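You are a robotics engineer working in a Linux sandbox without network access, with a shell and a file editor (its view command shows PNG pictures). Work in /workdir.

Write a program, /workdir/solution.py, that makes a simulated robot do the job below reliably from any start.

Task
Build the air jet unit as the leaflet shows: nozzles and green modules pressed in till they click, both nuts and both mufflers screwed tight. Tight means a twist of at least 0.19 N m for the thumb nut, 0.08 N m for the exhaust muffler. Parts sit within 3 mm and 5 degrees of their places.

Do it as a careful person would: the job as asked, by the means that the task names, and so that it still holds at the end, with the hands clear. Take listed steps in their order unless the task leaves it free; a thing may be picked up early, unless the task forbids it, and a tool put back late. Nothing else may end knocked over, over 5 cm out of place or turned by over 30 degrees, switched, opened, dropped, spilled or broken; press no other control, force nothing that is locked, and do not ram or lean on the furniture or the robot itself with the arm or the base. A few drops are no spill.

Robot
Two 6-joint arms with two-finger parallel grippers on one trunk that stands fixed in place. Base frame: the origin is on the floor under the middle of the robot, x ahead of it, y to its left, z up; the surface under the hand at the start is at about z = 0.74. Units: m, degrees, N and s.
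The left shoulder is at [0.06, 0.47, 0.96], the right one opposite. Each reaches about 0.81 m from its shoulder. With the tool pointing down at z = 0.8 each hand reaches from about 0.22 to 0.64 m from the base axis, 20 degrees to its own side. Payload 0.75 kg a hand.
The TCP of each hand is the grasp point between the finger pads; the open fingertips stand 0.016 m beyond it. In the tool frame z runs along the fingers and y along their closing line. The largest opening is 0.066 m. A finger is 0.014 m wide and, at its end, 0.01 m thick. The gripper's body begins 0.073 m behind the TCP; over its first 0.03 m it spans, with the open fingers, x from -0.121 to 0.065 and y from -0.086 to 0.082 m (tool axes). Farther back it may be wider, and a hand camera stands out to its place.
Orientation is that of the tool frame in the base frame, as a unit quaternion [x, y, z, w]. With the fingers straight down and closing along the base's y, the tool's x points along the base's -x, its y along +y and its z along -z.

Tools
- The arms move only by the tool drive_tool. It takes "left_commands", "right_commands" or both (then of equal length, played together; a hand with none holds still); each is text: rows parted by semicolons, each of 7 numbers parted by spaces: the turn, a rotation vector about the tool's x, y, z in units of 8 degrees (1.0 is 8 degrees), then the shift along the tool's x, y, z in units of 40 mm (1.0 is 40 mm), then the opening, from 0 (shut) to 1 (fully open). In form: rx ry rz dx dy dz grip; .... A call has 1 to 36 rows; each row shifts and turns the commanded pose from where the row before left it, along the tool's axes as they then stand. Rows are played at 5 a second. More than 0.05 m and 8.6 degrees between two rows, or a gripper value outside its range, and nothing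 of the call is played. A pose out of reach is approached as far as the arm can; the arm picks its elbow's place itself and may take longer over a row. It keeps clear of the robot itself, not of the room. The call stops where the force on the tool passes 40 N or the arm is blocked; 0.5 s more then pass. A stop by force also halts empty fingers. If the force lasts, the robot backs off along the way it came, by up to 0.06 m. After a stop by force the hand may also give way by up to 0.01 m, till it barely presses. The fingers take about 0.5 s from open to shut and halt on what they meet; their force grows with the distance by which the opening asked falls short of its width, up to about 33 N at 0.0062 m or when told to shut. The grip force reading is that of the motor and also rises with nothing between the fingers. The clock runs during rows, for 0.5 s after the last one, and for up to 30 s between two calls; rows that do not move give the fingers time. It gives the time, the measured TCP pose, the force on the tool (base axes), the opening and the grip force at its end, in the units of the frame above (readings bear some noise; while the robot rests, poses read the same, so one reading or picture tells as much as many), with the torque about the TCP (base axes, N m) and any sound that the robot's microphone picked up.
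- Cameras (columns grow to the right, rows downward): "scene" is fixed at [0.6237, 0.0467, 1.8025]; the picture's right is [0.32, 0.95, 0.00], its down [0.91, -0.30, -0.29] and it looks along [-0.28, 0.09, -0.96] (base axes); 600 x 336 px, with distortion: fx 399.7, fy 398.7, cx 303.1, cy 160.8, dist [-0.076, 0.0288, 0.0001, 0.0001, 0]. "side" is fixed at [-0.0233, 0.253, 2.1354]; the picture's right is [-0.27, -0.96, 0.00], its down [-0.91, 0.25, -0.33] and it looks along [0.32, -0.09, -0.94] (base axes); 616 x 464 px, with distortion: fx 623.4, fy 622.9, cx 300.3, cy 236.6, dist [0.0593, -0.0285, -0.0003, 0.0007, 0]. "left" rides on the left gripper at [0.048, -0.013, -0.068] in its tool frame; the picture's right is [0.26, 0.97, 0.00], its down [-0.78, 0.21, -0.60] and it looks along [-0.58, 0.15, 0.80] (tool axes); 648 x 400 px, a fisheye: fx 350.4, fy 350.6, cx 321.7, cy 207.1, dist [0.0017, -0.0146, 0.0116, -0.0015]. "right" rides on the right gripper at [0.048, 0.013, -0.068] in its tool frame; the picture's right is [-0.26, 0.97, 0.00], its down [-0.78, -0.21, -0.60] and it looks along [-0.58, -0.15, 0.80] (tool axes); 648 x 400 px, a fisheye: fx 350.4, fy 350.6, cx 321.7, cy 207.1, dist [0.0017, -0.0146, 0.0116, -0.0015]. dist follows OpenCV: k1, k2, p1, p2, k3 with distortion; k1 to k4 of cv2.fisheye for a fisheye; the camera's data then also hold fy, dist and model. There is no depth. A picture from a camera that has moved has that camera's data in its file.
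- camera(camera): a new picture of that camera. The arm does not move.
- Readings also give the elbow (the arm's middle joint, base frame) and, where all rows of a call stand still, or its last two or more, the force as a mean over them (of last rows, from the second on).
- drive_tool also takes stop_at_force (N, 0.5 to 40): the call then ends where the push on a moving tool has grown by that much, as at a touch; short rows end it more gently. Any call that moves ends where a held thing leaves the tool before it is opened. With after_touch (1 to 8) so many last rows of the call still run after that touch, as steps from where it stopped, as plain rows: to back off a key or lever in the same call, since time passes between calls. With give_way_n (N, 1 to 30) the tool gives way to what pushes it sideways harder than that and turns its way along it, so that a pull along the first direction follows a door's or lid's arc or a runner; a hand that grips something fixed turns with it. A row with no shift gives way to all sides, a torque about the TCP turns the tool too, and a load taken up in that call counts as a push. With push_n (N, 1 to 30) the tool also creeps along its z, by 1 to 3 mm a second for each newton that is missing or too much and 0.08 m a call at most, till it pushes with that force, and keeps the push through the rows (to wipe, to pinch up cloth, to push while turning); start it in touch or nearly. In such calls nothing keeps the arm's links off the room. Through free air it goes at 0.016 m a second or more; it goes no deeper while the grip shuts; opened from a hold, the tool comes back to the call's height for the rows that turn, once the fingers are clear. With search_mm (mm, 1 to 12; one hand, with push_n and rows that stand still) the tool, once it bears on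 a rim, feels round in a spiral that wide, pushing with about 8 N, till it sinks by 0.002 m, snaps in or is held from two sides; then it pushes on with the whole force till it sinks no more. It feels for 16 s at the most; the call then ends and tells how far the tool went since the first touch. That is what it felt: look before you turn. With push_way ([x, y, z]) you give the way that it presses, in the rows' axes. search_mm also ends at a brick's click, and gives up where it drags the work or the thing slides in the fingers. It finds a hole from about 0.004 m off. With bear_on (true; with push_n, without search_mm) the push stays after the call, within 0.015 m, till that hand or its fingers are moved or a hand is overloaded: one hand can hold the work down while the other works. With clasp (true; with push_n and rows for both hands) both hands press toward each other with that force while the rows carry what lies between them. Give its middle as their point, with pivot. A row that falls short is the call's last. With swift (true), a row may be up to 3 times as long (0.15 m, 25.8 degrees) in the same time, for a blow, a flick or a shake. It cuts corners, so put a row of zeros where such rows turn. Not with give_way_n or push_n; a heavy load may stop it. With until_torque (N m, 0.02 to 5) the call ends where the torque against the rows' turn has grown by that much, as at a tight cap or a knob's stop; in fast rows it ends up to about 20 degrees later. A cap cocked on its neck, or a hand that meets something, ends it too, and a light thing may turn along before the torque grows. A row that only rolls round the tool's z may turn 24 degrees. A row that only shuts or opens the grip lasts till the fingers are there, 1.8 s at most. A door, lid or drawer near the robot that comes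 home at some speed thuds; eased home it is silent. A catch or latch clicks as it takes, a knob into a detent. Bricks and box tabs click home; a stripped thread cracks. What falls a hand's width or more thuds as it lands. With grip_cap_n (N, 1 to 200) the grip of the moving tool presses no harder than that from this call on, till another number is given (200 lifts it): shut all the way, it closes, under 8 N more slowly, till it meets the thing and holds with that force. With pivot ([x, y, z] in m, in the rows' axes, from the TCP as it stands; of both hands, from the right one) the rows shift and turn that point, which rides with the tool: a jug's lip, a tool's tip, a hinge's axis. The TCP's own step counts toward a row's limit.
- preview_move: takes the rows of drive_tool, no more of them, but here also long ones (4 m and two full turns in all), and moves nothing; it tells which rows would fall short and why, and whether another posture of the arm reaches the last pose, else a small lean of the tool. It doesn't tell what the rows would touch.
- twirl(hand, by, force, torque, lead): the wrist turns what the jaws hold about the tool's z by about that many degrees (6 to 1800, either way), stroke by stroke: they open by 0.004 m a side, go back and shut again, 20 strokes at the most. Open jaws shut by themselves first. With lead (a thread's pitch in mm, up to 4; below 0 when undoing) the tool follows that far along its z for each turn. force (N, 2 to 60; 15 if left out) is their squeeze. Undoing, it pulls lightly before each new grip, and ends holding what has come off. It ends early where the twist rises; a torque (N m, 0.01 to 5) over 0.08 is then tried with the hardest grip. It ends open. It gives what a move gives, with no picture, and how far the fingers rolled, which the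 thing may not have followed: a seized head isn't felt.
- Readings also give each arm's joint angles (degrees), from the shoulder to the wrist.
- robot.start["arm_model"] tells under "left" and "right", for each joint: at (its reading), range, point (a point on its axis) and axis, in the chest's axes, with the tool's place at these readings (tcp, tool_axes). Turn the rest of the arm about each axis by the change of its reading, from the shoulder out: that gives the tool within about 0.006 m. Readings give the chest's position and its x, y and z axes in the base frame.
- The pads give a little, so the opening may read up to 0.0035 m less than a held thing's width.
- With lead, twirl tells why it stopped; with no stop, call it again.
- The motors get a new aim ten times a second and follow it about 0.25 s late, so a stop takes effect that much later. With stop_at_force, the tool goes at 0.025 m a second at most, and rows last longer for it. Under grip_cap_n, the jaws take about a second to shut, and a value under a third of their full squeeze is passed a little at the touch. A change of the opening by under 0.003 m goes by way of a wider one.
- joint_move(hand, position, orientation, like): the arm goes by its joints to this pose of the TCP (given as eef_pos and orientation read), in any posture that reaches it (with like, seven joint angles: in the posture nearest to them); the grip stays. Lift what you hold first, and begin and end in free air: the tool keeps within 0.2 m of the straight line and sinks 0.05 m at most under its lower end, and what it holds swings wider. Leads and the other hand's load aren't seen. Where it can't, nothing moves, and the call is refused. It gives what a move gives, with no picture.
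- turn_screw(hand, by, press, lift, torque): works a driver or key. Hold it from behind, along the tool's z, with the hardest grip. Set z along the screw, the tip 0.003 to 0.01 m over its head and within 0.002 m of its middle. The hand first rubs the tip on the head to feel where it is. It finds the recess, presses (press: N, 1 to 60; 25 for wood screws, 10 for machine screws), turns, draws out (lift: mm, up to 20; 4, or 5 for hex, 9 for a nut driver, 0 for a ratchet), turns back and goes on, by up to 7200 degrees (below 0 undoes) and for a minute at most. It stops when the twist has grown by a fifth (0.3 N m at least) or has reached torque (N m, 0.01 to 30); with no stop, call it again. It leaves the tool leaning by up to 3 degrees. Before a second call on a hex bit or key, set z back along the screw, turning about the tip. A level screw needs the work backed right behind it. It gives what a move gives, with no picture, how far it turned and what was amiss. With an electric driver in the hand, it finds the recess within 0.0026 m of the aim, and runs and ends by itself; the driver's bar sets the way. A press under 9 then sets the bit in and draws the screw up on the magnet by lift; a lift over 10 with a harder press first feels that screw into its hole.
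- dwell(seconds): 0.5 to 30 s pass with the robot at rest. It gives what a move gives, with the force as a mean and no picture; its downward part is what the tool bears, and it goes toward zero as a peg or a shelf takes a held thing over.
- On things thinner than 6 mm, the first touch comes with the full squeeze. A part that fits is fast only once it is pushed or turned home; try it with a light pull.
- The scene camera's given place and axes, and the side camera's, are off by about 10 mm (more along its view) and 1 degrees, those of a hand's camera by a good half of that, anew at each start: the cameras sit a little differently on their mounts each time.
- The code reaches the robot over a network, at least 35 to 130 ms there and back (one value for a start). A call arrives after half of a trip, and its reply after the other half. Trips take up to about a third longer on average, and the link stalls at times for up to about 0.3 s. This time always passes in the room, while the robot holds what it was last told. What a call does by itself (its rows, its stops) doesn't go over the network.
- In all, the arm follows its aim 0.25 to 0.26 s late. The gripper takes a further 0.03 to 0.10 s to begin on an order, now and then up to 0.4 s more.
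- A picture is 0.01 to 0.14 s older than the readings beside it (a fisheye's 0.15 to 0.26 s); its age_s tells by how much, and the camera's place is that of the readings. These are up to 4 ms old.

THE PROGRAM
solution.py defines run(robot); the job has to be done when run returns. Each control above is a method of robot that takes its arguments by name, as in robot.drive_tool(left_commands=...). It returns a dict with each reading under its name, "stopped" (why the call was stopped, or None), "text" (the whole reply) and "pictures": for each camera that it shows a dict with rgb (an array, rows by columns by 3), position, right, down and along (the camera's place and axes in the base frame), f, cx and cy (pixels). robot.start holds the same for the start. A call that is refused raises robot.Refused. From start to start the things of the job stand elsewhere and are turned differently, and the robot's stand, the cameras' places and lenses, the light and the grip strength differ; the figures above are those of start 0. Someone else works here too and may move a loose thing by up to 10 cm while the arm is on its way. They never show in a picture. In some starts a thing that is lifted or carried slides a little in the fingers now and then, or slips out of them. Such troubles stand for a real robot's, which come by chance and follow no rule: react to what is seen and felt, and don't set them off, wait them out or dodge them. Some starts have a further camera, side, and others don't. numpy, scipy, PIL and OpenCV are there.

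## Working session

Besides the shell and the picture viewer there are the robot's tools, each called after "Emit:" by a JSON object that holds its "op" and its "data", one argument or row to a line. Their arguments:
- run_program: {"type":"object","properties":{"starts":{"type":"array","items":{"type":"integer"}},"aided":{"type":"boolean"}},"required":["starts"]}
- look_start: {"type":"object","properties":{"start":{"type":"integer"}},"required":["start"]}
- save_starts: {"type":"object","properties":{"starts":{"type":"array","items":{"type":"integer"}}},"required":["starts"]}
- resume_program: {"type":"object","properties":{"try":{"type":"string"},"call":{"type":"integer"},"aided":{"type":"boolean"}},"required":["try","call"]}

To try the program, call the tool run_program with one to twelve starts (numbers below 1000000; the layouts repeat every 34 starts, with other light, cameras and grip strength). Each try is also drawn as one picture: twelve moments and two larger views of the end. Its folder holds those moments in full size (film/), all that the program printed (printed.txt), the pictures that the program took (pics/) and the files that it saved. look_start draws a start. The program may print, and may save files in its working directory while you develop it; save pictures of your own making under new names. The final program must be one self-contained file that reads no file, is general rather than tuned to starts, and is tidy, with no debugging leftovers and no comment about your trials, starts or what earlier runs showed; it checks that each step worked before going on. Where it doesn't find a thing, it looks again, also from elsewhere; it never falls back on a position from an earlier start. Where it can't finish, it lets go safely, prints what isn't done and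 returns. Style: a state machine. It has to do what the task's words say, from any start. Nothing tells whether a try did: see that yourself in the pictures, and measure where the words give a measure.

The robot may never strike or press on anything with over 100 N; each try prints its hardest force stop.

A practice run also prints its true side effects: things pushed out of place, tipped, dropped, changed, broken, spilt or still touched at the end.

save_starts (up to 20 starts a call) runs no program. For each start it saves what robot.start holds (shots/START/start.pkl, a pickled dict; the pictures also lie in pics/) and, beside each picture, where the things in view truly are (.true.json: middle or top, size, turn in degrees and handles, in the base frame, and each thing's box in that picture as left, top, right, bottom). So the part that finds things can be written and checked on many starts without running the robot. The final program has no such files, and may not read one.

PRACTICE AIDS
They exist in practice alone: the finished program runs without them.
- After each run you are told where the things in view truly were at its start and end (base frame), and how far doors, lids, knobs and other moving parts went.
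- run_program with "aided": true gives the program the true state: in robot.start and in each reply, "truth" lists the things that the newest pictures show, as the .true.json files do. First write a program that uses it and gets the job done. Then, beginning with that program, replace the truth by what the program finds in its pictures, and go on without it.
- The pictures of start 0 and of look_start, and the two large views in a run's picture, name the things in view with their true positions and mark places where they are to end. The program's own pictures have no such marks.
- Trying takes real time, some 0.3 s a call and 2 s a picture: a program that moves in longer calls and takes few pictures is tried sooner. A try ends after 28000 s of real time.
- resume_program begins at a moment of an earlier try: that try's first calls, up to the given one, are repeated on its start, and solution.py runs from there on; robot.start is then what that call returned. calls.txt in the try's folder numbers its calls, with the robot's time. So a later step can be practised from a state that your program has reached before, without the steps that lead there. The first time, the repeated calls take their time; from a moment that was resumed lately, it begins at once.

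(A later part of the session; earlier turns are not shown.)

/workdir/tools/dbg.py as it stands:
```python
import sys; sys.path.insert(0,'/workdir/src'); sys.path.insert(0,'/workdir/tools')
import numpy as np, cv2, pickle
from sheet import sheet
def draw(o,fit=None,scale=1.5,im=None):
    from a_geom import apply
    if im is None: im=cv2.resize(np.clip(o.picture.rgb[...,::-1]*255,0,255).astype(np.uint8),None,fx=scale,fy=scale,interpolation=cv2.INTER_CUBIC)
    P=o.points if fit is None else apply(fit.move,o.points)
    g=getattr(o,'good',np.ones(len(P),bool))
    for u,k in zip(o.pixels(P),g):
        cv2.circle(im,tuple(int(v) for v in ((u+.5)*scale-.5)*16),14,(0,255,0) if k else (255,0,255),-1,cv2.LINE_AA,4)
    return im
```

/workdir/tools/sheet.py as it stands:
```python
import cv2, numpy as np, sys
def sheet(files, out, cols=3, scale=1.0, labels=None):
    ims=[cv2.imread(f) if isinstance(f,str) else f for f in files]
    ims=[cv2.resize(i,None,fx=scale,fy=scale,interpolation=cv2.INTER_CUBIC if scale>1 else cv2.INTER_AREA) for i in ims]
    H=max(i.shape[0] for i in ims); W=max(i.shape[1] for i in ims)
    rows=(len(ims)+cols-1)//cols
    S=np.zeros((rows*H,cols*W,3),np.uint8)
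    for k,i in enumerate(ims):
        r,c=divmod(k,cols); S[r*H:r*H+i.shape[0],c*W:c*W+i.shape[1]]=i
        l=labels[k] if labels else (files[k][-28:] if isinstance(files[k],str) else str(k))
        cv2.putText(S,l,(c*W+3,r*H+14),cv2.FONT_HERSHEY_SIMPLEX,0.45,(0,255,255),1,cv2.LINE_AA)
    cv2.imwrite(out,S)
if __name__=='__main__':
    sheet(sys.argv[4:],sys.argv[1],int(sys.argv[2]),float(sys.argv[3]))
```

Emit:
{"op": "run_program", "data": {
  "starts": [5]
}}

```text
start 5: the program ran to its end; ended at 1957 s after 1261 calls; force stops 0; side effects: jet muffler1 is still touched; picture: runs/014_start5/film.png
truly, at the start (base frame, m): valve manifold middle [0.367, 0.185, 0.773], turned -89.0 degrees; solenoid valve middle [0.59, 0.523, 0.756], turned -14.0 degrees; solenoid valve middle [0.374, 0.47, 0.756], turned -5.0 degrees; solenoid valve middle [0.553, 0.317, 0.756], turned 96.0 degrees; solenoid valve middle [0.586, 0.434, 0.756], turned 100.0 degrees; clamp bar middle [0.535, 0.107, 0.745], turned -77.0 degrees; driver module middle [0.347, -0.005, 0.764], turned -98.0 degrees; air nozzle middle [0.401, -0.013, 0.763], turned 172.0 degrees; driver module middle [0.341, -0.051, 0.764], turned -98.0 degrees; air nozzle middle [0.395, -0.058, 0.763], turned 172.0 degrees; driver module middle [0.334, -0.097, 0.764], turned -98.0 degrees; air nozzle middle [0.389, -0.104, 0.763], turned 172.0 degrees; driver module middle [0.328, -0.142, 0.764], turned -98.0 degrees; air nozzle middle [0.383, -0.15, 0.763], turned 172.0 degrees; thumb nut middle [0.551, 0.385, 0.748], turned -78.0 degrees; exhaust muffler middle [0.448, -0.042, 0.765], turned 172.0 degrees
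truly, at the end (base frame, m): valve manifold middle [0.367, 0.185, 0.773], turned -89.0 degrees; solenoid valve middle [0.372, 0.122, 0.777], turned -89.0 degrees; solenoid valve middle [0.37, 0.248, 0.777], turned -89.0 degrees; solenoid valve middle [0.371, 0.206, 0.777], turned -89.0 degrees; solenoid valve middle [0.371, 0.164, 0.777], turned -89.0 degrees; clamp bar middle [0.384, 0.186, 0.79], turned -89.0 degrees; driver module middle [0.311, 0.247, 0.78], turned -89.0 degrees; air nozzle middle [0.426, 0.249, 0.782], turned -105.0 degrees; driver module middle [0.312, 0.205, 0.78], turned -88.0 degrees; air nozzle middle [0.427, 0.207, 0.783], turned 136.0 degrees; driver module middle [0.313, 0.163, 0.78], turned 91.0 degrees; air nozzle middle [0.428, 0.165, 0.783], turned 30.0 degrees; driver module middle [0.314, 0.121, 0.78], turned -89.0 degrees; air nozzle middle [0.428, 0.123, 0.783], turned 108.0 degrees; thumb nut middle [0.381, 0.29, 0.803], turned -156.0 degrees; exhaust muffler middle [0.318, 0.3, 0.783], turned -34.0 degrees
SETBACK call 188 align the manifold is not where it was
SETBACK call 303 sink the manifold is not where it was
SETBACK call 316 sink the manifold is not where it was
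SETBACK call 329 sink the manifold is not where it was
SETBACK call 351 sink the manifold is not where it was
SETBACK call 370 sink the manifold is not where it was
SETBACK call 389 sink the manifold is not where it was
SETBACK call 405 sink the manifold is not where it was
SETBACK call 437 align the manifold is not where it was
SETBACK call 450 align the manifold is not where it was
SETBACK call 460 align the manifold is not where it was
SETBACK call 471 sink the manifold is not where it was
SETBACK call 486 sink the manifold is not where it was
SETBACK call 514 sink the manifold is not where it was
SETBACK call 595 align the manifold is not where it was
SETBACK call 605 align the manifold is not where it was
SETBACK call 614 align the manifold is not where it was
SETBACK call 622 align the manifold is not where it was
SETBACK call 861 screw the manifold is not where it was
SETBACK call 1192 release the muffler is not in its seat
SETBACK call 1203 search the left hand was stopped on its way
SETBACK call 1211 search the left hand was stopped on its way
SETBACK call 1219 search the left hand was stopped on its way
SETBACK call 1227 search the left hand was stopped on its way
SETBACK call 1235 search the left hand was stopped on its way
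SETBACK call 1243 search the left hand was stopped on its way
SETBACK call 1251 search the left hand was stopped on its way
SETBACK call 1259 search the left hand was stopped on its way
Stopped, since the left hand was stopped on its way. Not done: fit muffler, tighten muffler, tighten muffler.
END calls 1261 t 1956.6 pics 256 left 3
```

```bash
cd /workdir/runs/014_start5 && sed -n 1,125p log.txt | cut -c1-170
```

```text
STATE survey call 0 t 0 fit nozzle
   sighted manifold 0.96 0.26 0.19 90.0
   sighted manifold 0.84 0.37 0.19 270.0
   sighted manifold 0.55 0.74 0.47 20.0
   sighted manifold 0.51 0.79 0.38 220.0
   sighted manifold 0.45 0.79 0.11 80.0
   pic 1 call 6 left
   sighted manifold 0.98 0.26 0.19 90.0
   sighted manifold 0.97 0.37 0.2 270.0
   sighted manifold 0.58 0.21 0.03 270.0
   sighted manifold 0.56 0.11 0.03 90.0
   sighted manifold 0.47 0.34 0.31 315.0
   sighted manifold 0.45 0.37 -0.01 185.0
   sighted manifold 0.42 0.29 0.08 150.0
   sighted manifold 0.42 0.57 0.39 10.0
   sighted manifold 0.38 0.44 0.07 295.0
   obs manifold 0.77 188 [-3.11  8.97  8.68] [2.42 0.24 1.02]
   obs manifold 0.77 186 [-3.09  5.09  8.57] [2.16 0.27 0.99]
   obs manifold 0.86 314 [-1.94  2.03  3.32] [2.33 0.45 0.73]
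   obs manifold 0.15 37 [  0.35 -23.52   3.31] [ -1.37  -0.61 -13.54]
   obs manifold 0.12 27 [  0.82 -46.37  22.23] [-5.16 -1.36  1.66]
   obs manifold 0.86 314 [-1.94  2.03  3.32] [2.33 0.45 0.73]
found manifold [370.73 188.47] -87.7
   sighted tray 0.73 0.39 -0.08 350.0
   sighted tray 0.51 0.28 -0.07 175.0
   pic 2 call 9 right
   sighted tray 0.79 0.4 -0.07 0.0
   sighted tray 0.6 0.29 -0.08 185.0
   sighted tray 0.45 0.4 -0.17 355.0
   sighted tray 0.39 0.29 0.02 185.0
   obs tray 0.93 317 [9.87 8.8  3.4 ] [-0.51 -1.05  7.37]
   obs tray 0.91 315 [-1.55  0.98  3.28] [-0.43 -1.09 -2.63]
   obs tray 0.78 171 [ 1.59 10.28  1.64] [-0.02 -1.13 -7.54]
   obs tray 0.68 200 [-2.06 51.03  3.3 ] [-0.2  -1.07  2.39]
   obs tray 0.52 158 [  4.55 -39.92  -0.24] [-2.74  0.25 -8.59]
   obs tray 0.93 317 [9.87 8.8  3.4 ] [-0.51 -1.05  7.37]
found tray [393.31 -75.67] -5.94
STATE calibrate call 9 t 26.0 fit nozzle
   pic 3 call 12 left
   pic 4 call 14 left
   pic 5 call 16 left
   pic 6 call 18 left
   pic 7 call 20 left
   pic 8 call 22 left
mount left 0.93 [-0.24 -2.44  4.83 -0.42 -0.17 -0.13]
   pic 9 call 25 right
   pic 10 call 27 right
   pic 11 call 29 right
   pic 12 call 31 right
   pic 13 call 33 right
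   pic 14 call 35 right
mount right 0.94 [-4.77  0.77  2.03  0.05 -0.23  0.37]
   obs manifold 0.98 274 [ 1.85 -2.95 -4.54] [-0.46  0.14 -0.05]
   obs manifold 0.98 326 [-0.95 -1.34 -0.03] [-0.24 -0.17  0.28]
   obs manifold 0.79 204 [ 0.52  0.19 -0.18] [ 0.22 -0.09 -0.13]
   obs manifold 0.99 247 [-0.44  0.44 -0.72] [ 0.13  0.   -0.05]
   obs manifold 0.87 328 [ 0.64 -1.15  0.19] [-0.33 -0.22  0.04]
   obs tray 0.89 322 [ 9.56 -0.65  1.66] [-0.07 -0.06 -1.22]
   obs tray 1.0 324 [-10.01  -5.79  -1.21] [-0.15  0.28  0.85]
   obs tray 0.98 412 [-0.63 -0.86 -0.16] [ 0.06 -0.09  0.01]
   obs tray 0.92 382 [0.49 0.85 0.03] [0.13 0.05 0.04]
   obs tray 1.0 283 [-0.79  0.8   0.26] [0.07 0.03 0.09]
   obs tray 0.98 437 [ 0.46 -0.91 -0.07] [-0.03 -0.03 -0.03]
   obs manifold 0.95 333 [ 0.98 -0.1  -0.06] [ 0.   -0.1  -0.03]
offsets [ 0.02 -0.47  0.71 -1.13 -1.59  0.63] [-0.54 -0.08  0.08  1.07 -0.13  4.71] [366.87 184.02] [392.78 -82.63]
   obs manifold 0.98 280 [-0.51  0.97  0.05] [ 0.09  0.48 -0.16]
   obs manifold 0.98 319 [-0.67 -1.49  0.06] [-0.32 -0.24  0.26]
   obs manifold 0.79 206 [ 0.08  0.6  -0.28] [ 0.27 -0.09 -0.12]
   obs manifold 1.0 239 [-0.29  0.57 -0.64] [ 0.2  -0.1  -0.05]
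   obs manifold 0.86 332 [ 0.71 -1.18  0.21] [-0.33 -0.24  0.06]
   obs tray 0.9 325 [1.03 0.65 1.7 ] [-0.08 -0.07  0.01]
   obs tray 1.0 336 [-0.87 -0.17 -0.23] [-0.01  0.09  0.  ]
   obs tray 0.99 415 [-0.48 -0.58  0.08] [-0.   -0.08 -0.  ]
   obs tray 0.93 390 [0.47 0.55 0.19] [0.07 0.05 0.05]
   obs tray 1.0 294 [-0.98  0.74  0.13] [0.08 0.07 0.1 ]
   obs tray 0.98 428 [ 0.55 -0.71  0.05] [-0.04 -0.04 -0.04]
   obs manifold 0.95 328 [ 1.48 -0.41 -0.14] [-0.01 -0.12 -0.02]
offsets [-0.   -0.46  0.68 -1.11 -1.57  0.74] [-0.51 -0.13  0.16  1.07 -0.14  4.88] [366.92 183.91] [392.48 -82.83]
   overview 0.99 109 [ 1.76  5.87 12.05] [-0.    0.01 -0.21]
STATE take_stock call 35 t 98.1 fit nozzle
   sighted valve 0.96 0.59 0.52 345.0
   sighted valve 0.96 0.59 0.43 105.0
   sighted valve 0.94 0.38 0.47 345.0
   sighted valve 0.9 0.56 0.32 90.0
   sighted valve 0.63 0.6 0.55 165.0
   sighted valve 0.61 0.39 0.49 150.0
   sighted valve 0.58 0.57 0.42 330.0
   sighted valve 0.54 0.53 0.31 270.0
   sighted valve 0.49 0.52 -0.39 240.0
   sighted valve 0.47 0.52 -0.35 225.0
   sighted valve 0.46 0.37 -0.35 120.0
   sighted valve 0.46 0.54 -0.35 120.0
   detour [-0.32 -0.3  -0.26 -0.24 -0.21 -0.19 -0.18 -0.14 -0.11 -0.07 -0.03 -0.01 -0.02]
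   pic 15 call 38 left
   sighted valve 0.88 0.59 0.52 345.0
   sighted valve 0.68 0.59 0.54 165.0
   sighted valve 0.67 0.58 0.44 120.0
   sighted valve 0.65 0.57 0.43 315.0
   sighted valve 0.65 0.55 0.33 135.0
   sighted valve 0.57 0.55 0.31 0.0
   sighted valve 0.56 0.53 0.33 240.0
   sighted valve 0.42 0.61 0.53 75.0
   obs valve 0.96 138 [-0.54 -4.24 -0.13] [0.01 0.03 0.56]
   obs valve 0.95 136 [ 7.44 -0.25 -0.12] [ 0.01 -0.    0.59]
   obs valve 0.45 63 [ 5.1 -1.1 -0. ] [ 0.   -0.02  0.3 ]
   obs valve 0.77 72 [  6.12 -10.18  -0.03] [  0.02  -0.04 -19.67]
   obs valve 0.12 15 [  1.21 -12.96   0.31] [-0.02 -0.03 -3.6 ]
   obs valve 0.96 138 [-0.54 -4.24 -0.13] [0.01 0.03 0.56]
found valve [593.5  520.05] -14.43
   sighted valve 0.96 0.59 0.52 345.0
   sighted valve 0.96 0.59 0.43 105.0
   sighted valve 0.94 0.38 0.47 345.0
   sighted valve 0.9 0.56 0.32 90.0
   sighted valve 0.63 0.6 0.55 165.0
   sighted valve 0.61 0.39 0.49 150.0
   sighted valve 0.58 0.57 0.42 330.0
   sighted valve 0.54 0.53 0.31 270.0
   sighted valve 0.49 0.52 -0.39 240.0
   sighted valve 0.47 0.52 -0.35 225.0
   sighted valve 0.46 0.37 -0.35 120.0
   sighted valve 0.46 0.54 -0.35 120.0
   pic 16 call 40 left
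   sighted valve 0.88 0.59 0.43 105.0
   sighted valve 0.82 0.56 0.31 75.0
   sighted valve 0.82 0.59 0.52 345.0
```

View /workdir/runs/014_start5/film.png

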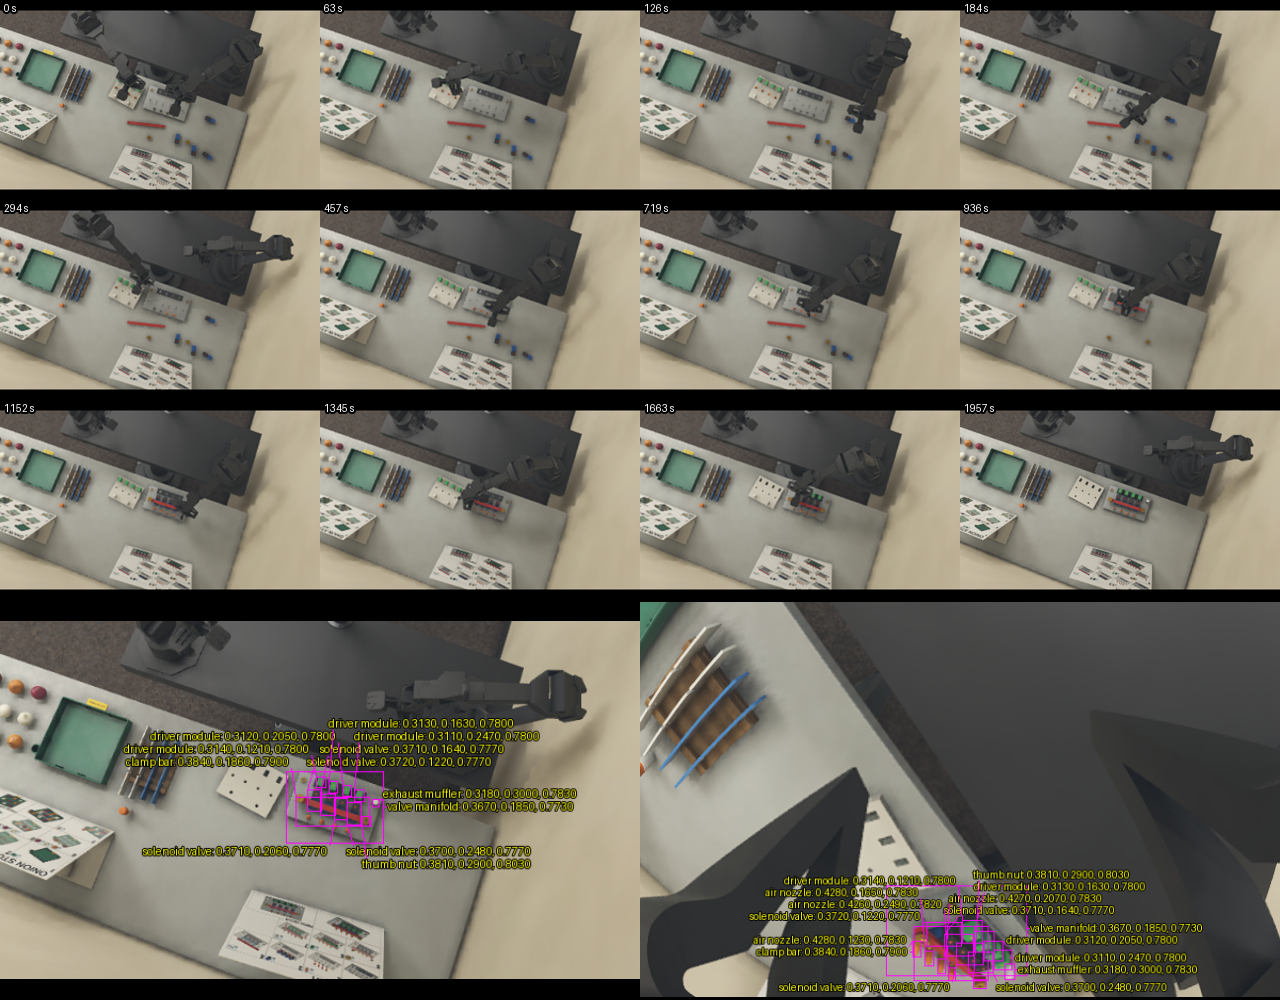

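```bash
cd /workdir/runs/014_start5 && grep -v sighted log.txt > l2.txt; n=$(grep -n "STATE choose" l2.txt | head -1 | cut -d: -f1); sed -n "$n,+62p" l2.txt | cut -c1-200; echo ......; for c in 188 303 437 595 861; do grep -B7 "SETBACK call $c " l2.txt | cut -c1-150; done
```

```text
STATE choose call 50 t 146.5 fit nozzle
   pick 0.15 left tilt 6.0 across 14 [403.44 -13.59 774.64]
STATE approach call 50 t 146.5 fit nozzle
   pic 22 call 52 left
   obs tray 0.91 382 [ 1.26 -0.35  1.34] [ 0.1  -0.1   0.05]
   part nozzle 1.0 72 [0.05 0.09 0.03] [ 0.08 -0.01  0.11]
STATE grip call 52 t 152.0 fit nozzle
   settled 1 [-0.15 -0.23 -0.27] [0.55 0.07 0.02]
   shut 12.9 21.6 [ 2.4 -3.2  0.3]
STATE lift call 56 t 157.5 fit nozzle
   pic 23 call 58 left
   load nozzle 0.83 45 [-1.13  0.02 -0.53] [-0.5  -1.39  0.07] 
STATE carry call 58 t 159.7 fit nozzle
   drop 0.12 [429.8 247.  763. ] True
STATE align call 58 t 159.7 fit nozzle
   pic 24 call 60 left
   obs manifold 0.9 128 [-0.94  0.32 -0.12] [ 0.05  0.04 -0.01]
   load nozzle 0.84 43 [ 0.29 -0.06 -0.14] [-0.03 -0.49  0.01] 
   unsettled [-0.61 -1.26 -1.31] [-0.4   0.15  0.29]
   pic 25 call 73 left
   obs manifold 0.88 90 [-0.33  0.01  0.13] [-0.02 -0.    0.02]
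   load nozzle 0.92 47 [ 0.24 -0.07 -0.25] [-0.07  0.07  0.02] 
   aligned [-1.01 -1.32 -1.12 -0.45  0.02  0.32]
   settled 4 [0.23 0.18 0.04] [-0.19 -0.09 -0.04]
   pic 26 call 79 left
   obs manifold 0.88 100 [-0.14  0.03  0.15] [-0.01 -0.02 -0.  ]
   load nozzle 0.84 42 [ 0.02 -0.01 -0.04] [ 0.13 -0.21 -0.  ] 
   aligned [-0.62  1.95  0.16  0.52 -0.03  0.04]
   unsettled [-1.98 -0.02  0.13] [-0.09  0.51  0.21]
   pic 27 call 91 left
   obs manifold 0.88 106 [-0.12 -0.02  0.12] [-0.01 -0.02 -0.02]
   load nozzle 0.88 44 [ 0.1  -0.01 -0.1 ] [-0.14  0.01  0.02] 
   aligned [-2.43 -0.3   0.06 -0.24  0.46  0.2 ]
   settled 10 [0.06 0.42 0.39] [-0.14 -0.05 -0.02]
   pic 28 call 103 left
   obs manifold 0.91 97 [-0.39  0.01  0.01] [-0.01  0.01  0.01]
   load nozzle 0.85 44 [ 0.   -0.02 -0.01] [ 0.07 -0.11  0.  ] 
   aligned [-0.41  0.42  0.32  0.05 -0.    0.05]
STATE click call 103 t 199.6 fit nozzle
      [104] ['heard: snap']
   STOP left [-1.5 -0.6  4.2] the left tool went since the first touch: [-0.0016, 0.0011, -0.0114] | heard: snap | stopped in row 3 (left hand): it sank and bears again, or is held from two sides; the
   pressed 20 -0.38
STATE release call 104 t 209.6 fit nozzle
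   pic 29 call 107 left
   obs manifold 0.85 156 [ 0.06 -0.09  0.23] [-0.   -0.03  0.04]
   part nozzle 1.0 53 [0.05 0.05 1.18] [-0.1   0.12 -0.04]
STATE choose call 107 t 213.1 fit nozzle
   pick 0.65 left tilt 12.0 across 14 [395.87 -59.7  775.11]
STATE approach call 107 t 213.1 fit nozzle
   pic 30 call 109 left
   obs tray 0.93 271 [ 0.39 -0.21  1.12] [-0.05  0.11  0.05]
   part nozzle 0.92 72 [-0.08  0.04  0.02] [0.03 0.07 0.02]
STATE grip call 109 t 217.4 fit nozzle
   settled 2 [ 0.45 -0.79  0.01] [ 0.14 -0.46 -0.13]
   shut 13.4 21.6 [ 3.1 -5.5  3.2]
STATE lift call 113 t 222.4 fit nozzle
   pic 31 call 115 left
   load nozzle 0.89 57 [-0.27  0.3  -0.31] [-0.22 -1.74 -0.03] 
STATE carry call 115 t 224.6 fit nozzle
   drop 0.49 [430.   204.75 763.  ] True
STATE align call 115 t 224.6 fit nozzle
   pic 32 call 117 left
   obs manifold 0.75 146 [ 0.77 -0.03 -0.17] [ 0.06  0.03 -0.01]
......
   pic 43 call 183 left
   obs manifold 0.65 120 [-0.07  0.69 -0.18] [0.11 0.13 0.08]
   load nozzle 0.81 51 [ 0.48 -0.09 -0.42] [-0.1  -0.14  0.02] 
   settled 2 [0.16 0.07 1.02] [ 0.36 -0.04  0.15]
   pic 44 call 188 left
   obs manifold 0.51 94 [ 1.43 -0.85 -2.02] [ 0.1  -0.12  0.01]
   obs manifold 0.51 91 [ 1.58 -0.6  -2.52] [ 0.21  0.17 -0.38]
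SETBACK call 188 align the manifold is not where it was
   aligned [ 0.16 -0.59  0.48 -0.3  -0.04  0.24]
STATE sink call 300 t 495.1 fit valve
   lower 3.52 3.41 [0.6 0.9 1. ]
   lower -0.98 0.46 [-0.4  0.7  5.8]
   pic 70 call 303 left
   obs manifold 0.51 165 [ 0.08 -0.38  0.52] [ 0.03 -0.02 -0.03]
   obs manifold 0.47 150 [ 0.12 -0.47  0.58] [ 0.16 -0.01 -0.09]
SETBACK call 303 sink the manifold is not where it was
   pic 102 call 431 left
   obs manifold 0.64 211 [-0.22  0.16  0.41] [-0.07 -0.02 -0.05]
   load valve 0.82 101 [ 0.07 -0.07 -0.05] [ 0.31 -0.01 -0.06] 
   settled 3 [-0.18 -0.17  0.26] [-0.01 -0.03  0.13]
   pic 103 call 437 left
   obs manifold 0.54 166 [-0.21  0.2   0.31] [ 0.   -0.01 -0.08]
   obs manifold 0.55 168 [-0.27  0.22  0.33] [-0.03 -0.02 -0.13]
SETBACK call 437 align the manifold is not where it was
   load nut 0.74 59 [-0.42 -0.07 -0.08] [ 0.01  0.29 -0.02] 
STATE carry call 593 t 955.9 fit nut
   drop 0.1 [386.66 287.84 795.  ] True
STATE align call 593 t 955.9 fit nut
   pic 144 call 595 left
   obs manifold 0.53 210 [-0.34  0.22  0.41] [ 0.03 -0.04 -0.01]
   obs manifold 0.54 216 [-0.31  0.46  0.75] [ 0.02 -0.15  0.06]
SETBACK call 595 align the manifold is not where it was
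     turn 4 287.75 True twist 0.12 [0.  0.3 0.6]
     turn 4 291.75 True twist 0.25 [-0.9 -0.4  0.6]
     turn 4 295.75 True twist 0.37 [-0.6 -0.3  0. ]
   stroke 295.75 0.37 turns 6.24 height 0.16
   pic 177 call 861 left
   obs manifold 0.53 328 [ 0.12 -0.04 -0.42] [ 0.04 -0.04 -0.05]
   obs manifold 0.54 331 [ 0.12 -0.04 -0.43] [ 0.04 -0.03 -0.05]
SETBACK call 861 screw the manifold is not where it was
```

```bash
cd /workdir/runs/014_start5 && n=$(grep -n "STATE choose.*fit muffler" l2.txt | tail -2 | head -1 | cut -d: -f1); grep -n "STATE.*fit muffler" l2.txt | head -40 | cut -c1-60 | tr '\n' ';'; echo; grep -B52 -A22 "SETBACK call 1192" l2.txt | cut -c1-230
```

```text
1544:STATE choose call 1107 t 1666.0 fit muffler;1546:STATE approach call 1107 t 1666.0 fit muffler;1550:STATE grip call 1110 t 1676.2 fit muffler;1553:STATE lift call 1113 t 1680.9 fit muffler;1556:STATE carry call 1115 t 1683.2 fit muffler;1558:STATE set_down call 1115 t 1683.2 fit muffler;1566:STATE choose call 1124 t 1696.1 fit muffler;1568:STATE approach call 1124 t 1696.1 fit muffler;1571:STATE grip call 1127 t 1704.9 fit muffler;1574:STATE lift call 1130 t 1709.2 fit muffler;1577:STATE carry call 1132 t 1711.4 fit muffler;1579:STATE align call 1132 t 1711.4 fit muffler;1588:STATE sink call 1147 t 1726.4 fit muffler;1595:STATE start_thread call 1150 t 1729.2 fit muffler;1596:STATE release call 1151 t 1732.5 fit muffler;1600:STATE choose call 1154 t 1735.8 fit muffler;1602:STATE approach call 1154 t 1735.8 fit muffler;1606:STATE grip call 1157 t 1745.7 fit muffler;1609:STATE lift call 1162 t 1751.8 fit muffler;1612:STATE carry call 1164 t 1754.0 fit muffler;1614:STATE align call 1164 t 1754.0 fit muffler;1633:STATE sink call 1182 t 1770.3 fit muffler;1640:STATE start_thread call 1185 t 1773.0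 fit muffler;1641:STATE release call 1186 t 1776.8 fit muffler;1655:STATE recover call 1192 t 1786.0 fit muffler;1656:STATE choose call 1193 t 1787.4 fit muffler;1657:STATE search call 1193 t 1787.4 fit muffler;1672:STATE recover call 1203 t 1810.8 fit muffler;1673:STATE choose call 1204 t 1811.8 fit muffler;1674:STATE search call 1204 t 1811.8 fit muffler;1689:STATE recover call 1211 t 1831.0 fit muffler;1690:STATE choose call 1212 t 1832.0 fit muffler;1691:STATE search call 1212 t 1832.0 fit muffler;1706:STATE recover call 1219 t 1851.2 fit muffler;1707:STATE choose call 1220 t 1852.2 fit muffler;1708:STATE search call 1220 t 1852.2 fit muffler;1723:STATE recover call 1227 t 1871.1 fit muffler;1724:STATE choose call 1228 t 1872.2 fit muffler;1725:STATE search call 1228 t 1872.2 fit muffler;1740:STATE recover call 1235 t 1890.9 fit muffler;
STATE approach call 1154 t 1735.8 fit muffler
   pic 231 call 1157 right
   obs tray 1.0 40 [-0.85 -0.01 -0.46] [-0.05  0.08  0.01]
   part muffler 1.0 40 [-0.04 -0.01 -0.  ] [ 0.01 -0.01  0.04]
STATE grip call 1157 t 1745.7 fit muffler
   settled 3 [-0.21 -0.05  0.26] [ 0.37 -0.33  0.11]
   shut 16.0 21.7 [-1.4 -1.4  0.5]
STATE lift call 1162 t 1751.8 fit muffler
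   pic 232 call 1164 right
   load muffler 1.0 43 [ 0.15 -0.06 -0.14] [ 0.14  0.18 -0.01] 
STATE carry call 1164 t 1754.0 fit muffler
   drop 0.82 [325.78  65.65 762.3 ] True
STATE align call 1164 t 1754.0 fit muffler
   pic 233 call 1166 right
   obs manifold 0.85 220 [0.08 0.16 0.15] [-0.03  0.05 -0.11]
   load muffler 0.98 53 [-0.17 -0.02  1.31] [ 0.13 -0.79 -0.04] 
   settled 0 [ 0.24 -0.17  0.13] [-0.14  0.24 -0.01]
   pic 234 call 1169 right
   obs manifold 0.71 160 [ 0.27 -0.03 -0.08] [-0.03  0.02 -0.03]
   load muffler 1.0 48 [-0.17 -0.05  0.13] [-0.01  0.35 -0.01] 
   aligned [ 1.4  -0.52  0.16  0.12  0.08 -0.05]
   settled 2 [-0.13  0.15 -1.01] [ 0.47 -0.02  0.21]
   pic 235 call 1173 right
   obs manifold 0.72 162 [-0.02  0.07  0.07] [-0.02  0.01 -0.02]
   load muffler 0.98 48 [-0.17 -0.04  0.16] [-0.05  0.3   0.01] 
   aligned [ 1.11 -0.17 -1.19  0.71 -0.23  0.21]
   settled 7 [-0.01  0.2   0.42] [-0.02 -0.11 -0.18]
   pic 236 call 1182 right
   obs manifold 0.71 163 [0.2  0.22 0.11] [-0.03  0.02 -0.04]
   load muffler 1.0 51 [-0.17 -0.03  0.15] [-0.08  0.32  0.01] 
   aligned [ 0.49  0.21  0.44  0.22 -0.17 -0.13]
STATE sink call 1182 t 1770.3 fit muffler
   lower 4.56 4.75 [-3.2 -6.9  4. ]
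   lower 1.8 4.2 [-0.5 -0.6  2. ]
   pic 237 call 1185 right
   obs manifold 0.65 160 [-0.14 -0.09 -0.12] [-0.02  0.01 -0.01]
   load muffler 0.98 47 [-0.16 -0.04  0.13] [0.   0.3  0.01] 
   sunk [ 2.47  0.3   3.99  0.07 -0.38 -0.15]
STATE start_thread call 1185 t 1773.0 fit muffler
STATE release call 1186 t 1776.8 fit muffler
      [1187] ['heard: thud']
   pic 238 call 1189 right
   obs manifold 0.55 303 [1.25 0.74 1.2 ] [ 0.2  -0.04 -0.09]
   part muffler 0.16 7 [0.7  1.18 2.05] [-0.84  0.5  -0.  ]
   part muffler 0.21 8 [0.27 0.28 0.53] [-0.19  0.18  0.01]
   part muffler 0.06 2 [-0.04 -0.18 -0.28] [ 0.12 -0.04  0.01]
   pic 239 call 1191 right
   pic 240 call 1192 right
   obs manifold 0.86 365 [ 0.41 -0.51 -0.53] [ 0.03  0.02 -0.21]
   part muffler 0.2 7 [-0.82 -0.03  1.44] [ 0.01 -0.61 -0.01]
   part muffler 0.22 10 [ 0.24 -0.18 -0.37] [ 0.21  0.25 -0.01]
   part muffler 0.0 0 [-0.41 -0.17  0.91] [ 0.2  -0.46  0.01]
SETBACK call 1192 release the muffler is not in its seat
STATE recover call 1192 t 1786.0 fit muffler
STATE choose call 1193 t 1787.4 fit muffler
STATE search call 1193 t 1787.4 fit muffler
   pic 241 call 1198 left
   obs muffler 0.22 5 [20.15 -6.89  0.22] [-0.05 -0.05 -0.1 ]
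   obs muffler 0.26 6 [ 8.4  -4.39  0.12] [-0.03 -0.03 -0.17]
   obs muffler 0.21 3 [  6.46 -18.16   0.89] [-0.11 -0.08  0.34]
   obs muffler 0.0 0 [ 0.64 -0.62  0.04] [-0. -0.  0.]
   obs muffler 0.0 0 [0. 0. 0.] [0. 0. 0.]
   pic 242 call 1201 right
   obs muffler 0.0 0 [-0. -0. -0.] [-0.  0.  0.]
   obs muffler 0.41 7 [12.76 -2.83  0.2 ] [ 0.02 -0.03 -0.04]
   obs muffler 0.17 3 [0.85 0.21 0.02] [ 0.   -0.   -0.02]
   obs muffler 0.25 6 [12.82  1.79  0.17] [ 0.03 -0.03 -0.1 ]
   obs muffler 0.36 4 [14.   -4.71  0.27] [ 0.02 -0.03 -0.09]
   STOP left [ 1.  -0.9  1.3] left hand out of reach, approached as far as the arm can: row 14 (row 14: the arm would meet the robot's body; short by 0.004 m and 2.0 degrees)
SETBACK call 1203 search the left hand was stopped on its way
STATE recover call 1203 t 1810.8 fit muffler
STATE choose call 1204 t 1811.8 fit muffler
STATE search call 1204 t 1811.8 fit muffler
   pic 243 call 1206 left
   obs muffler 0.24 5 [20.63  9.76 -0.04] [ 0.01 -0.03 -0.08]
```

```bash
cd /workdir/runs/014_start5 && python3 ../../tools/sheet.py ../../v/a.png 2 1.2 o044_p.jpg o070_p.jpg o144_p.jpg o177_p.jpg o236_p.jpg o237_p.jpg
```

```text
(no output)
```

View /workdir/v/a.png

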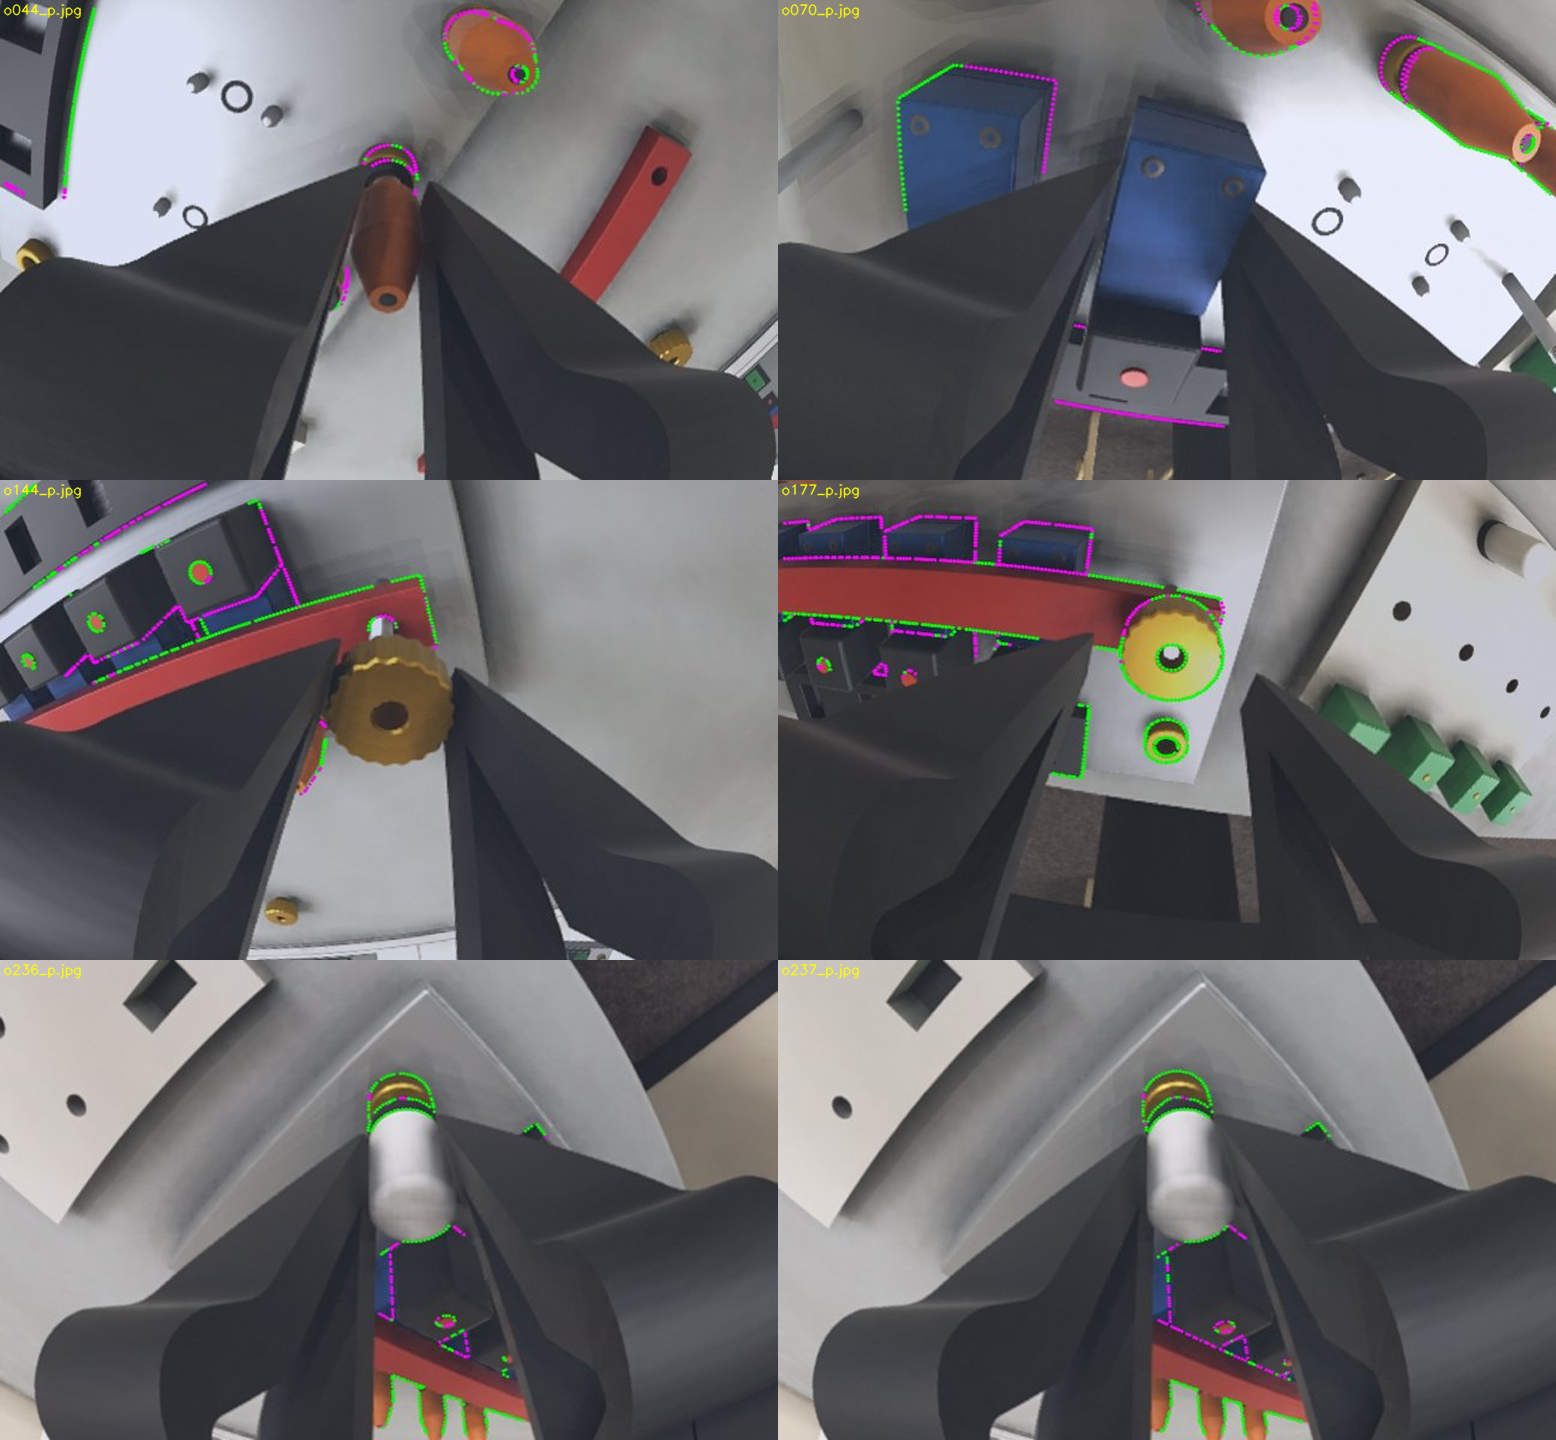

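```bash
cd /workdir && cat tools/geofit.py; ls runs/014_start5/pics | head -5; ls runs/014_start5/pics | wc -l; cat runs/014_start5/pics/$(ls runs/014_start5/pics | grep json | sed -n 30p); grep -E "STATE (release|set_down)" runs/014_start5/l2.txt | cut -d' ' -f2,4,8 | tr '\n' ';'; grep -E "^   drop" runs/014_start5/l2.txt | grep True | awk '{$1="";$2="";print}' | uniq | tr '\n' ';'
```

```text
"""Joint fit of shape parameters and one pose a view."""
from dbg import *
from b_vision import *
def bary(solids,P):
    A=[];B=[];off=0
    for s in solids:
        n=len(s.corners)//2
        for i in range(n):
            j=(i+1)%n
            for a,b in((i,j),(n+i,n+j),(i,n+i)): A.append(off+a);B.append(off+b)
        off+=2*n
    V=np.vstack([s.corners for s in solids]);A=np.array(A);B=np.array(B);D=V[B]-V[A];L=(D*D).sum(1)+1e-18
    t=np.clip((P@D.T-(V[A]*D).sum(1))/L,0,1)
    k=np.array([np.argmin(((V[A]+D*t[i][:,None]-P[i])**2).sum(1)) for i in range(len(P))])
    return A[k],B[k],t[np.arange(len(P)),k]
def geofit(build,g,free,views,iters=6,gsig=5.0,say=True,widths=(5,4,3,2.5,2.5,2.5,2.5,2.5,2.5)):
    """views: dicts pic, C (camera in the body's frame), C0 prior, sig, arg, others(C) ; build(g,arg) -> solids"""
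    g=dict(g);g0=dict(g)
    for it in range(iters):
        cache={};H=np.eye(len(free))/gsig**2;b=-np.array([g[k]-g0[k] for k in free])/gsig**2;st=[];rms=[]
        for v in views:
            piv=v.get('pivot',np.eye(4));acc=[];v['os']=[];w=widths[min(it,len(widths)-1)]
            for pic,arg in v.get('many',[(v.get('pic'),v.get('arg'))]):
                key=repr(arg)
                if key not in cache:
                    S=build(g,arg);V=np.vstack([s.corners for s in S])
                    cache[key]=(S,[(np.vstack([s.corners for s in build({**g,k:g[k]+.01},arg)])-V)/.01 for k in free])
                S,dV=cache[key]
                o=Outline(pic,v['C'],[Body(S,np.eye(4))],v['others'](v['C']) if 'others' in v else ())
                if len(o.points)<20: continue
                A,B,t=bary(S,o.points)
                pix,J=o.linear(piv,np.zeros(6));off,sg=o.edges(pix,w)
                Jp=np.einsum('nk,nkj->nj',o.normals,J)
                Jg=np.stack([((o.pixels(o.points+.01*(d[A]*(1-t[:,None])+d[B]*t[:,None]))-pix)*o.normals).sum(1)/.01 for d in dV],1)
                o.good=(np.abs(off)<1.0)&(sg>.2);v['o']=o;v['os'].append(o);acc.append((Jp,Jg,off,sg,o.good))
            if not acc: st.append(None);continue
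            Jp,Jg,off,sg,good=(np.concatenate(a) for a in zip(*acc))
            W=np.clip((sg-.12)/.4,0,1)/(1+(off/(.45*w))**2)**2
            x0=step_of(inv(piv)@v['C0']@inv(v['C'])@piv);Pr=np.diag(np.array(v['sig'],float)**-2)
            Hp=Jp.T@(Jp*W[:,None])+Pr;bp=Jp.T@(W*off)-Pr@x0;Hpg=Jp.T@(Jg*W[:,None]);Hi=np.linalg.inv(Hp)
            H+=Jg.T@(Jg*W[:,None])-Hpg.T@Hi@Hpg;b+=Jg.T@(W*off)-Hpg.T@Hi@bp;st.append((Hi,bp,Hpg,piv))
            v['score']=good.mean();rms.append((np.sqrt((W*off**2).sum()/(W.sum()+1e-9)),good.mean()))
        d=np.linalg.solve(H,b)
        for k,x in zip(free,d): g[k]+=x
        for v,s in zip(views,st):
            if s: v['C']=inv(s[3]@nudge(s[0]@(s[1]-s[2]@d))@inv(s[3]))@v['C']
        if say and it in(0,iters-1): print(it,np.round(np.mean(rms,0),3))
    sd=np.sqrt(np.diag(np.linalg.inv(H)))
    print(', '.join(f'{k}={g[k]:.2f}~{s:.2f}' for k,s in zip(free,sd)))
    return g
000_left.json
000_left.png
000_right.json
000_right.png
000_scene.json
524
{"position": [0.3755, 0.2657, 0.8689], "right": [0.2577, 0.9663, 0.0019], "down": [0.7404, -0.1986, 0.6423], "along": [0.6209, -0.1641, -0.7665], "f": 350.4, "cx": 321.7, "cy": 207.1, "fy": 350.6, "dist": [0.0017, -0.0146, 0.0116, -0.0015], "model": "fisheye", "age_s": 0.187}release 104 nozzle;release 148 nozzle;set_down 158 nozzle;release 198 nozzle;set_down 209 nozzle;release 234 nozzle;release 279 valve;release 418 valve;release 527 valve;release 553 valve;release 581 bar;release 639 nut;set_down 651 nut;release 707 nut;release 965 module;release 1009 module;set_down 1020 module;release 1052 module;set_down 1062 module;release 1104 module;set_down 1115 muffler;release 1151 muffler;release 1186 muffler;  [429.8 247. 763. ] True;  [430. 204.75 763. ] True;  [431.38 162.61 763. ] True;  [430.33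 163.61 763. ] True;  [431.77 120.77 763. ] True;  [374.72 246.24 761.5 ] True;  [374.22 203.93 761.5 ] True;  [374.57 203.9 761.5 ] True;  [374.77 204.18 761.5 ] True;  [374.94 203.89 761.5 ] True;  [374.98 204.11 761.5 ] True;  [375.01 203.79 761.5 ] True;  [374.75 203.68 761.5 ] True;  [374.99 203.56 761.5 ] True;  [375.81 161.15 761.5 ] True;  [375.32 161.68 761.5 ] True;  [375.37 161.58 761.5 ] True;  [375.31 161.67 761.5 ] True;  [375.29 161.66 761.5 ] True;  [375.36 161.44 761.5 ] True;  [375.37 161.79 761.5 ] True;  [375.64 119.79 761.5 ] True;  [386.99 183.19 785. ] True;  [386.66 287.84 795. ] True;  [386.95 287.62 795. ] True;  [386.54 287.7 795. ] True;  [386.39 287.75 795. ] True;  [386.26 287.96 795. ] True;  [388.53 77.67 795. ] True;  [315.81 244.39 762. ] True;  [315.59 202.26 762. ] True;  [316.02 160.16 762. ] True;  [316.78 118.23 762. ] True;  [322.72 297.09 762.3 ] True;  [325.78 65.65 762.3 ] True;
```

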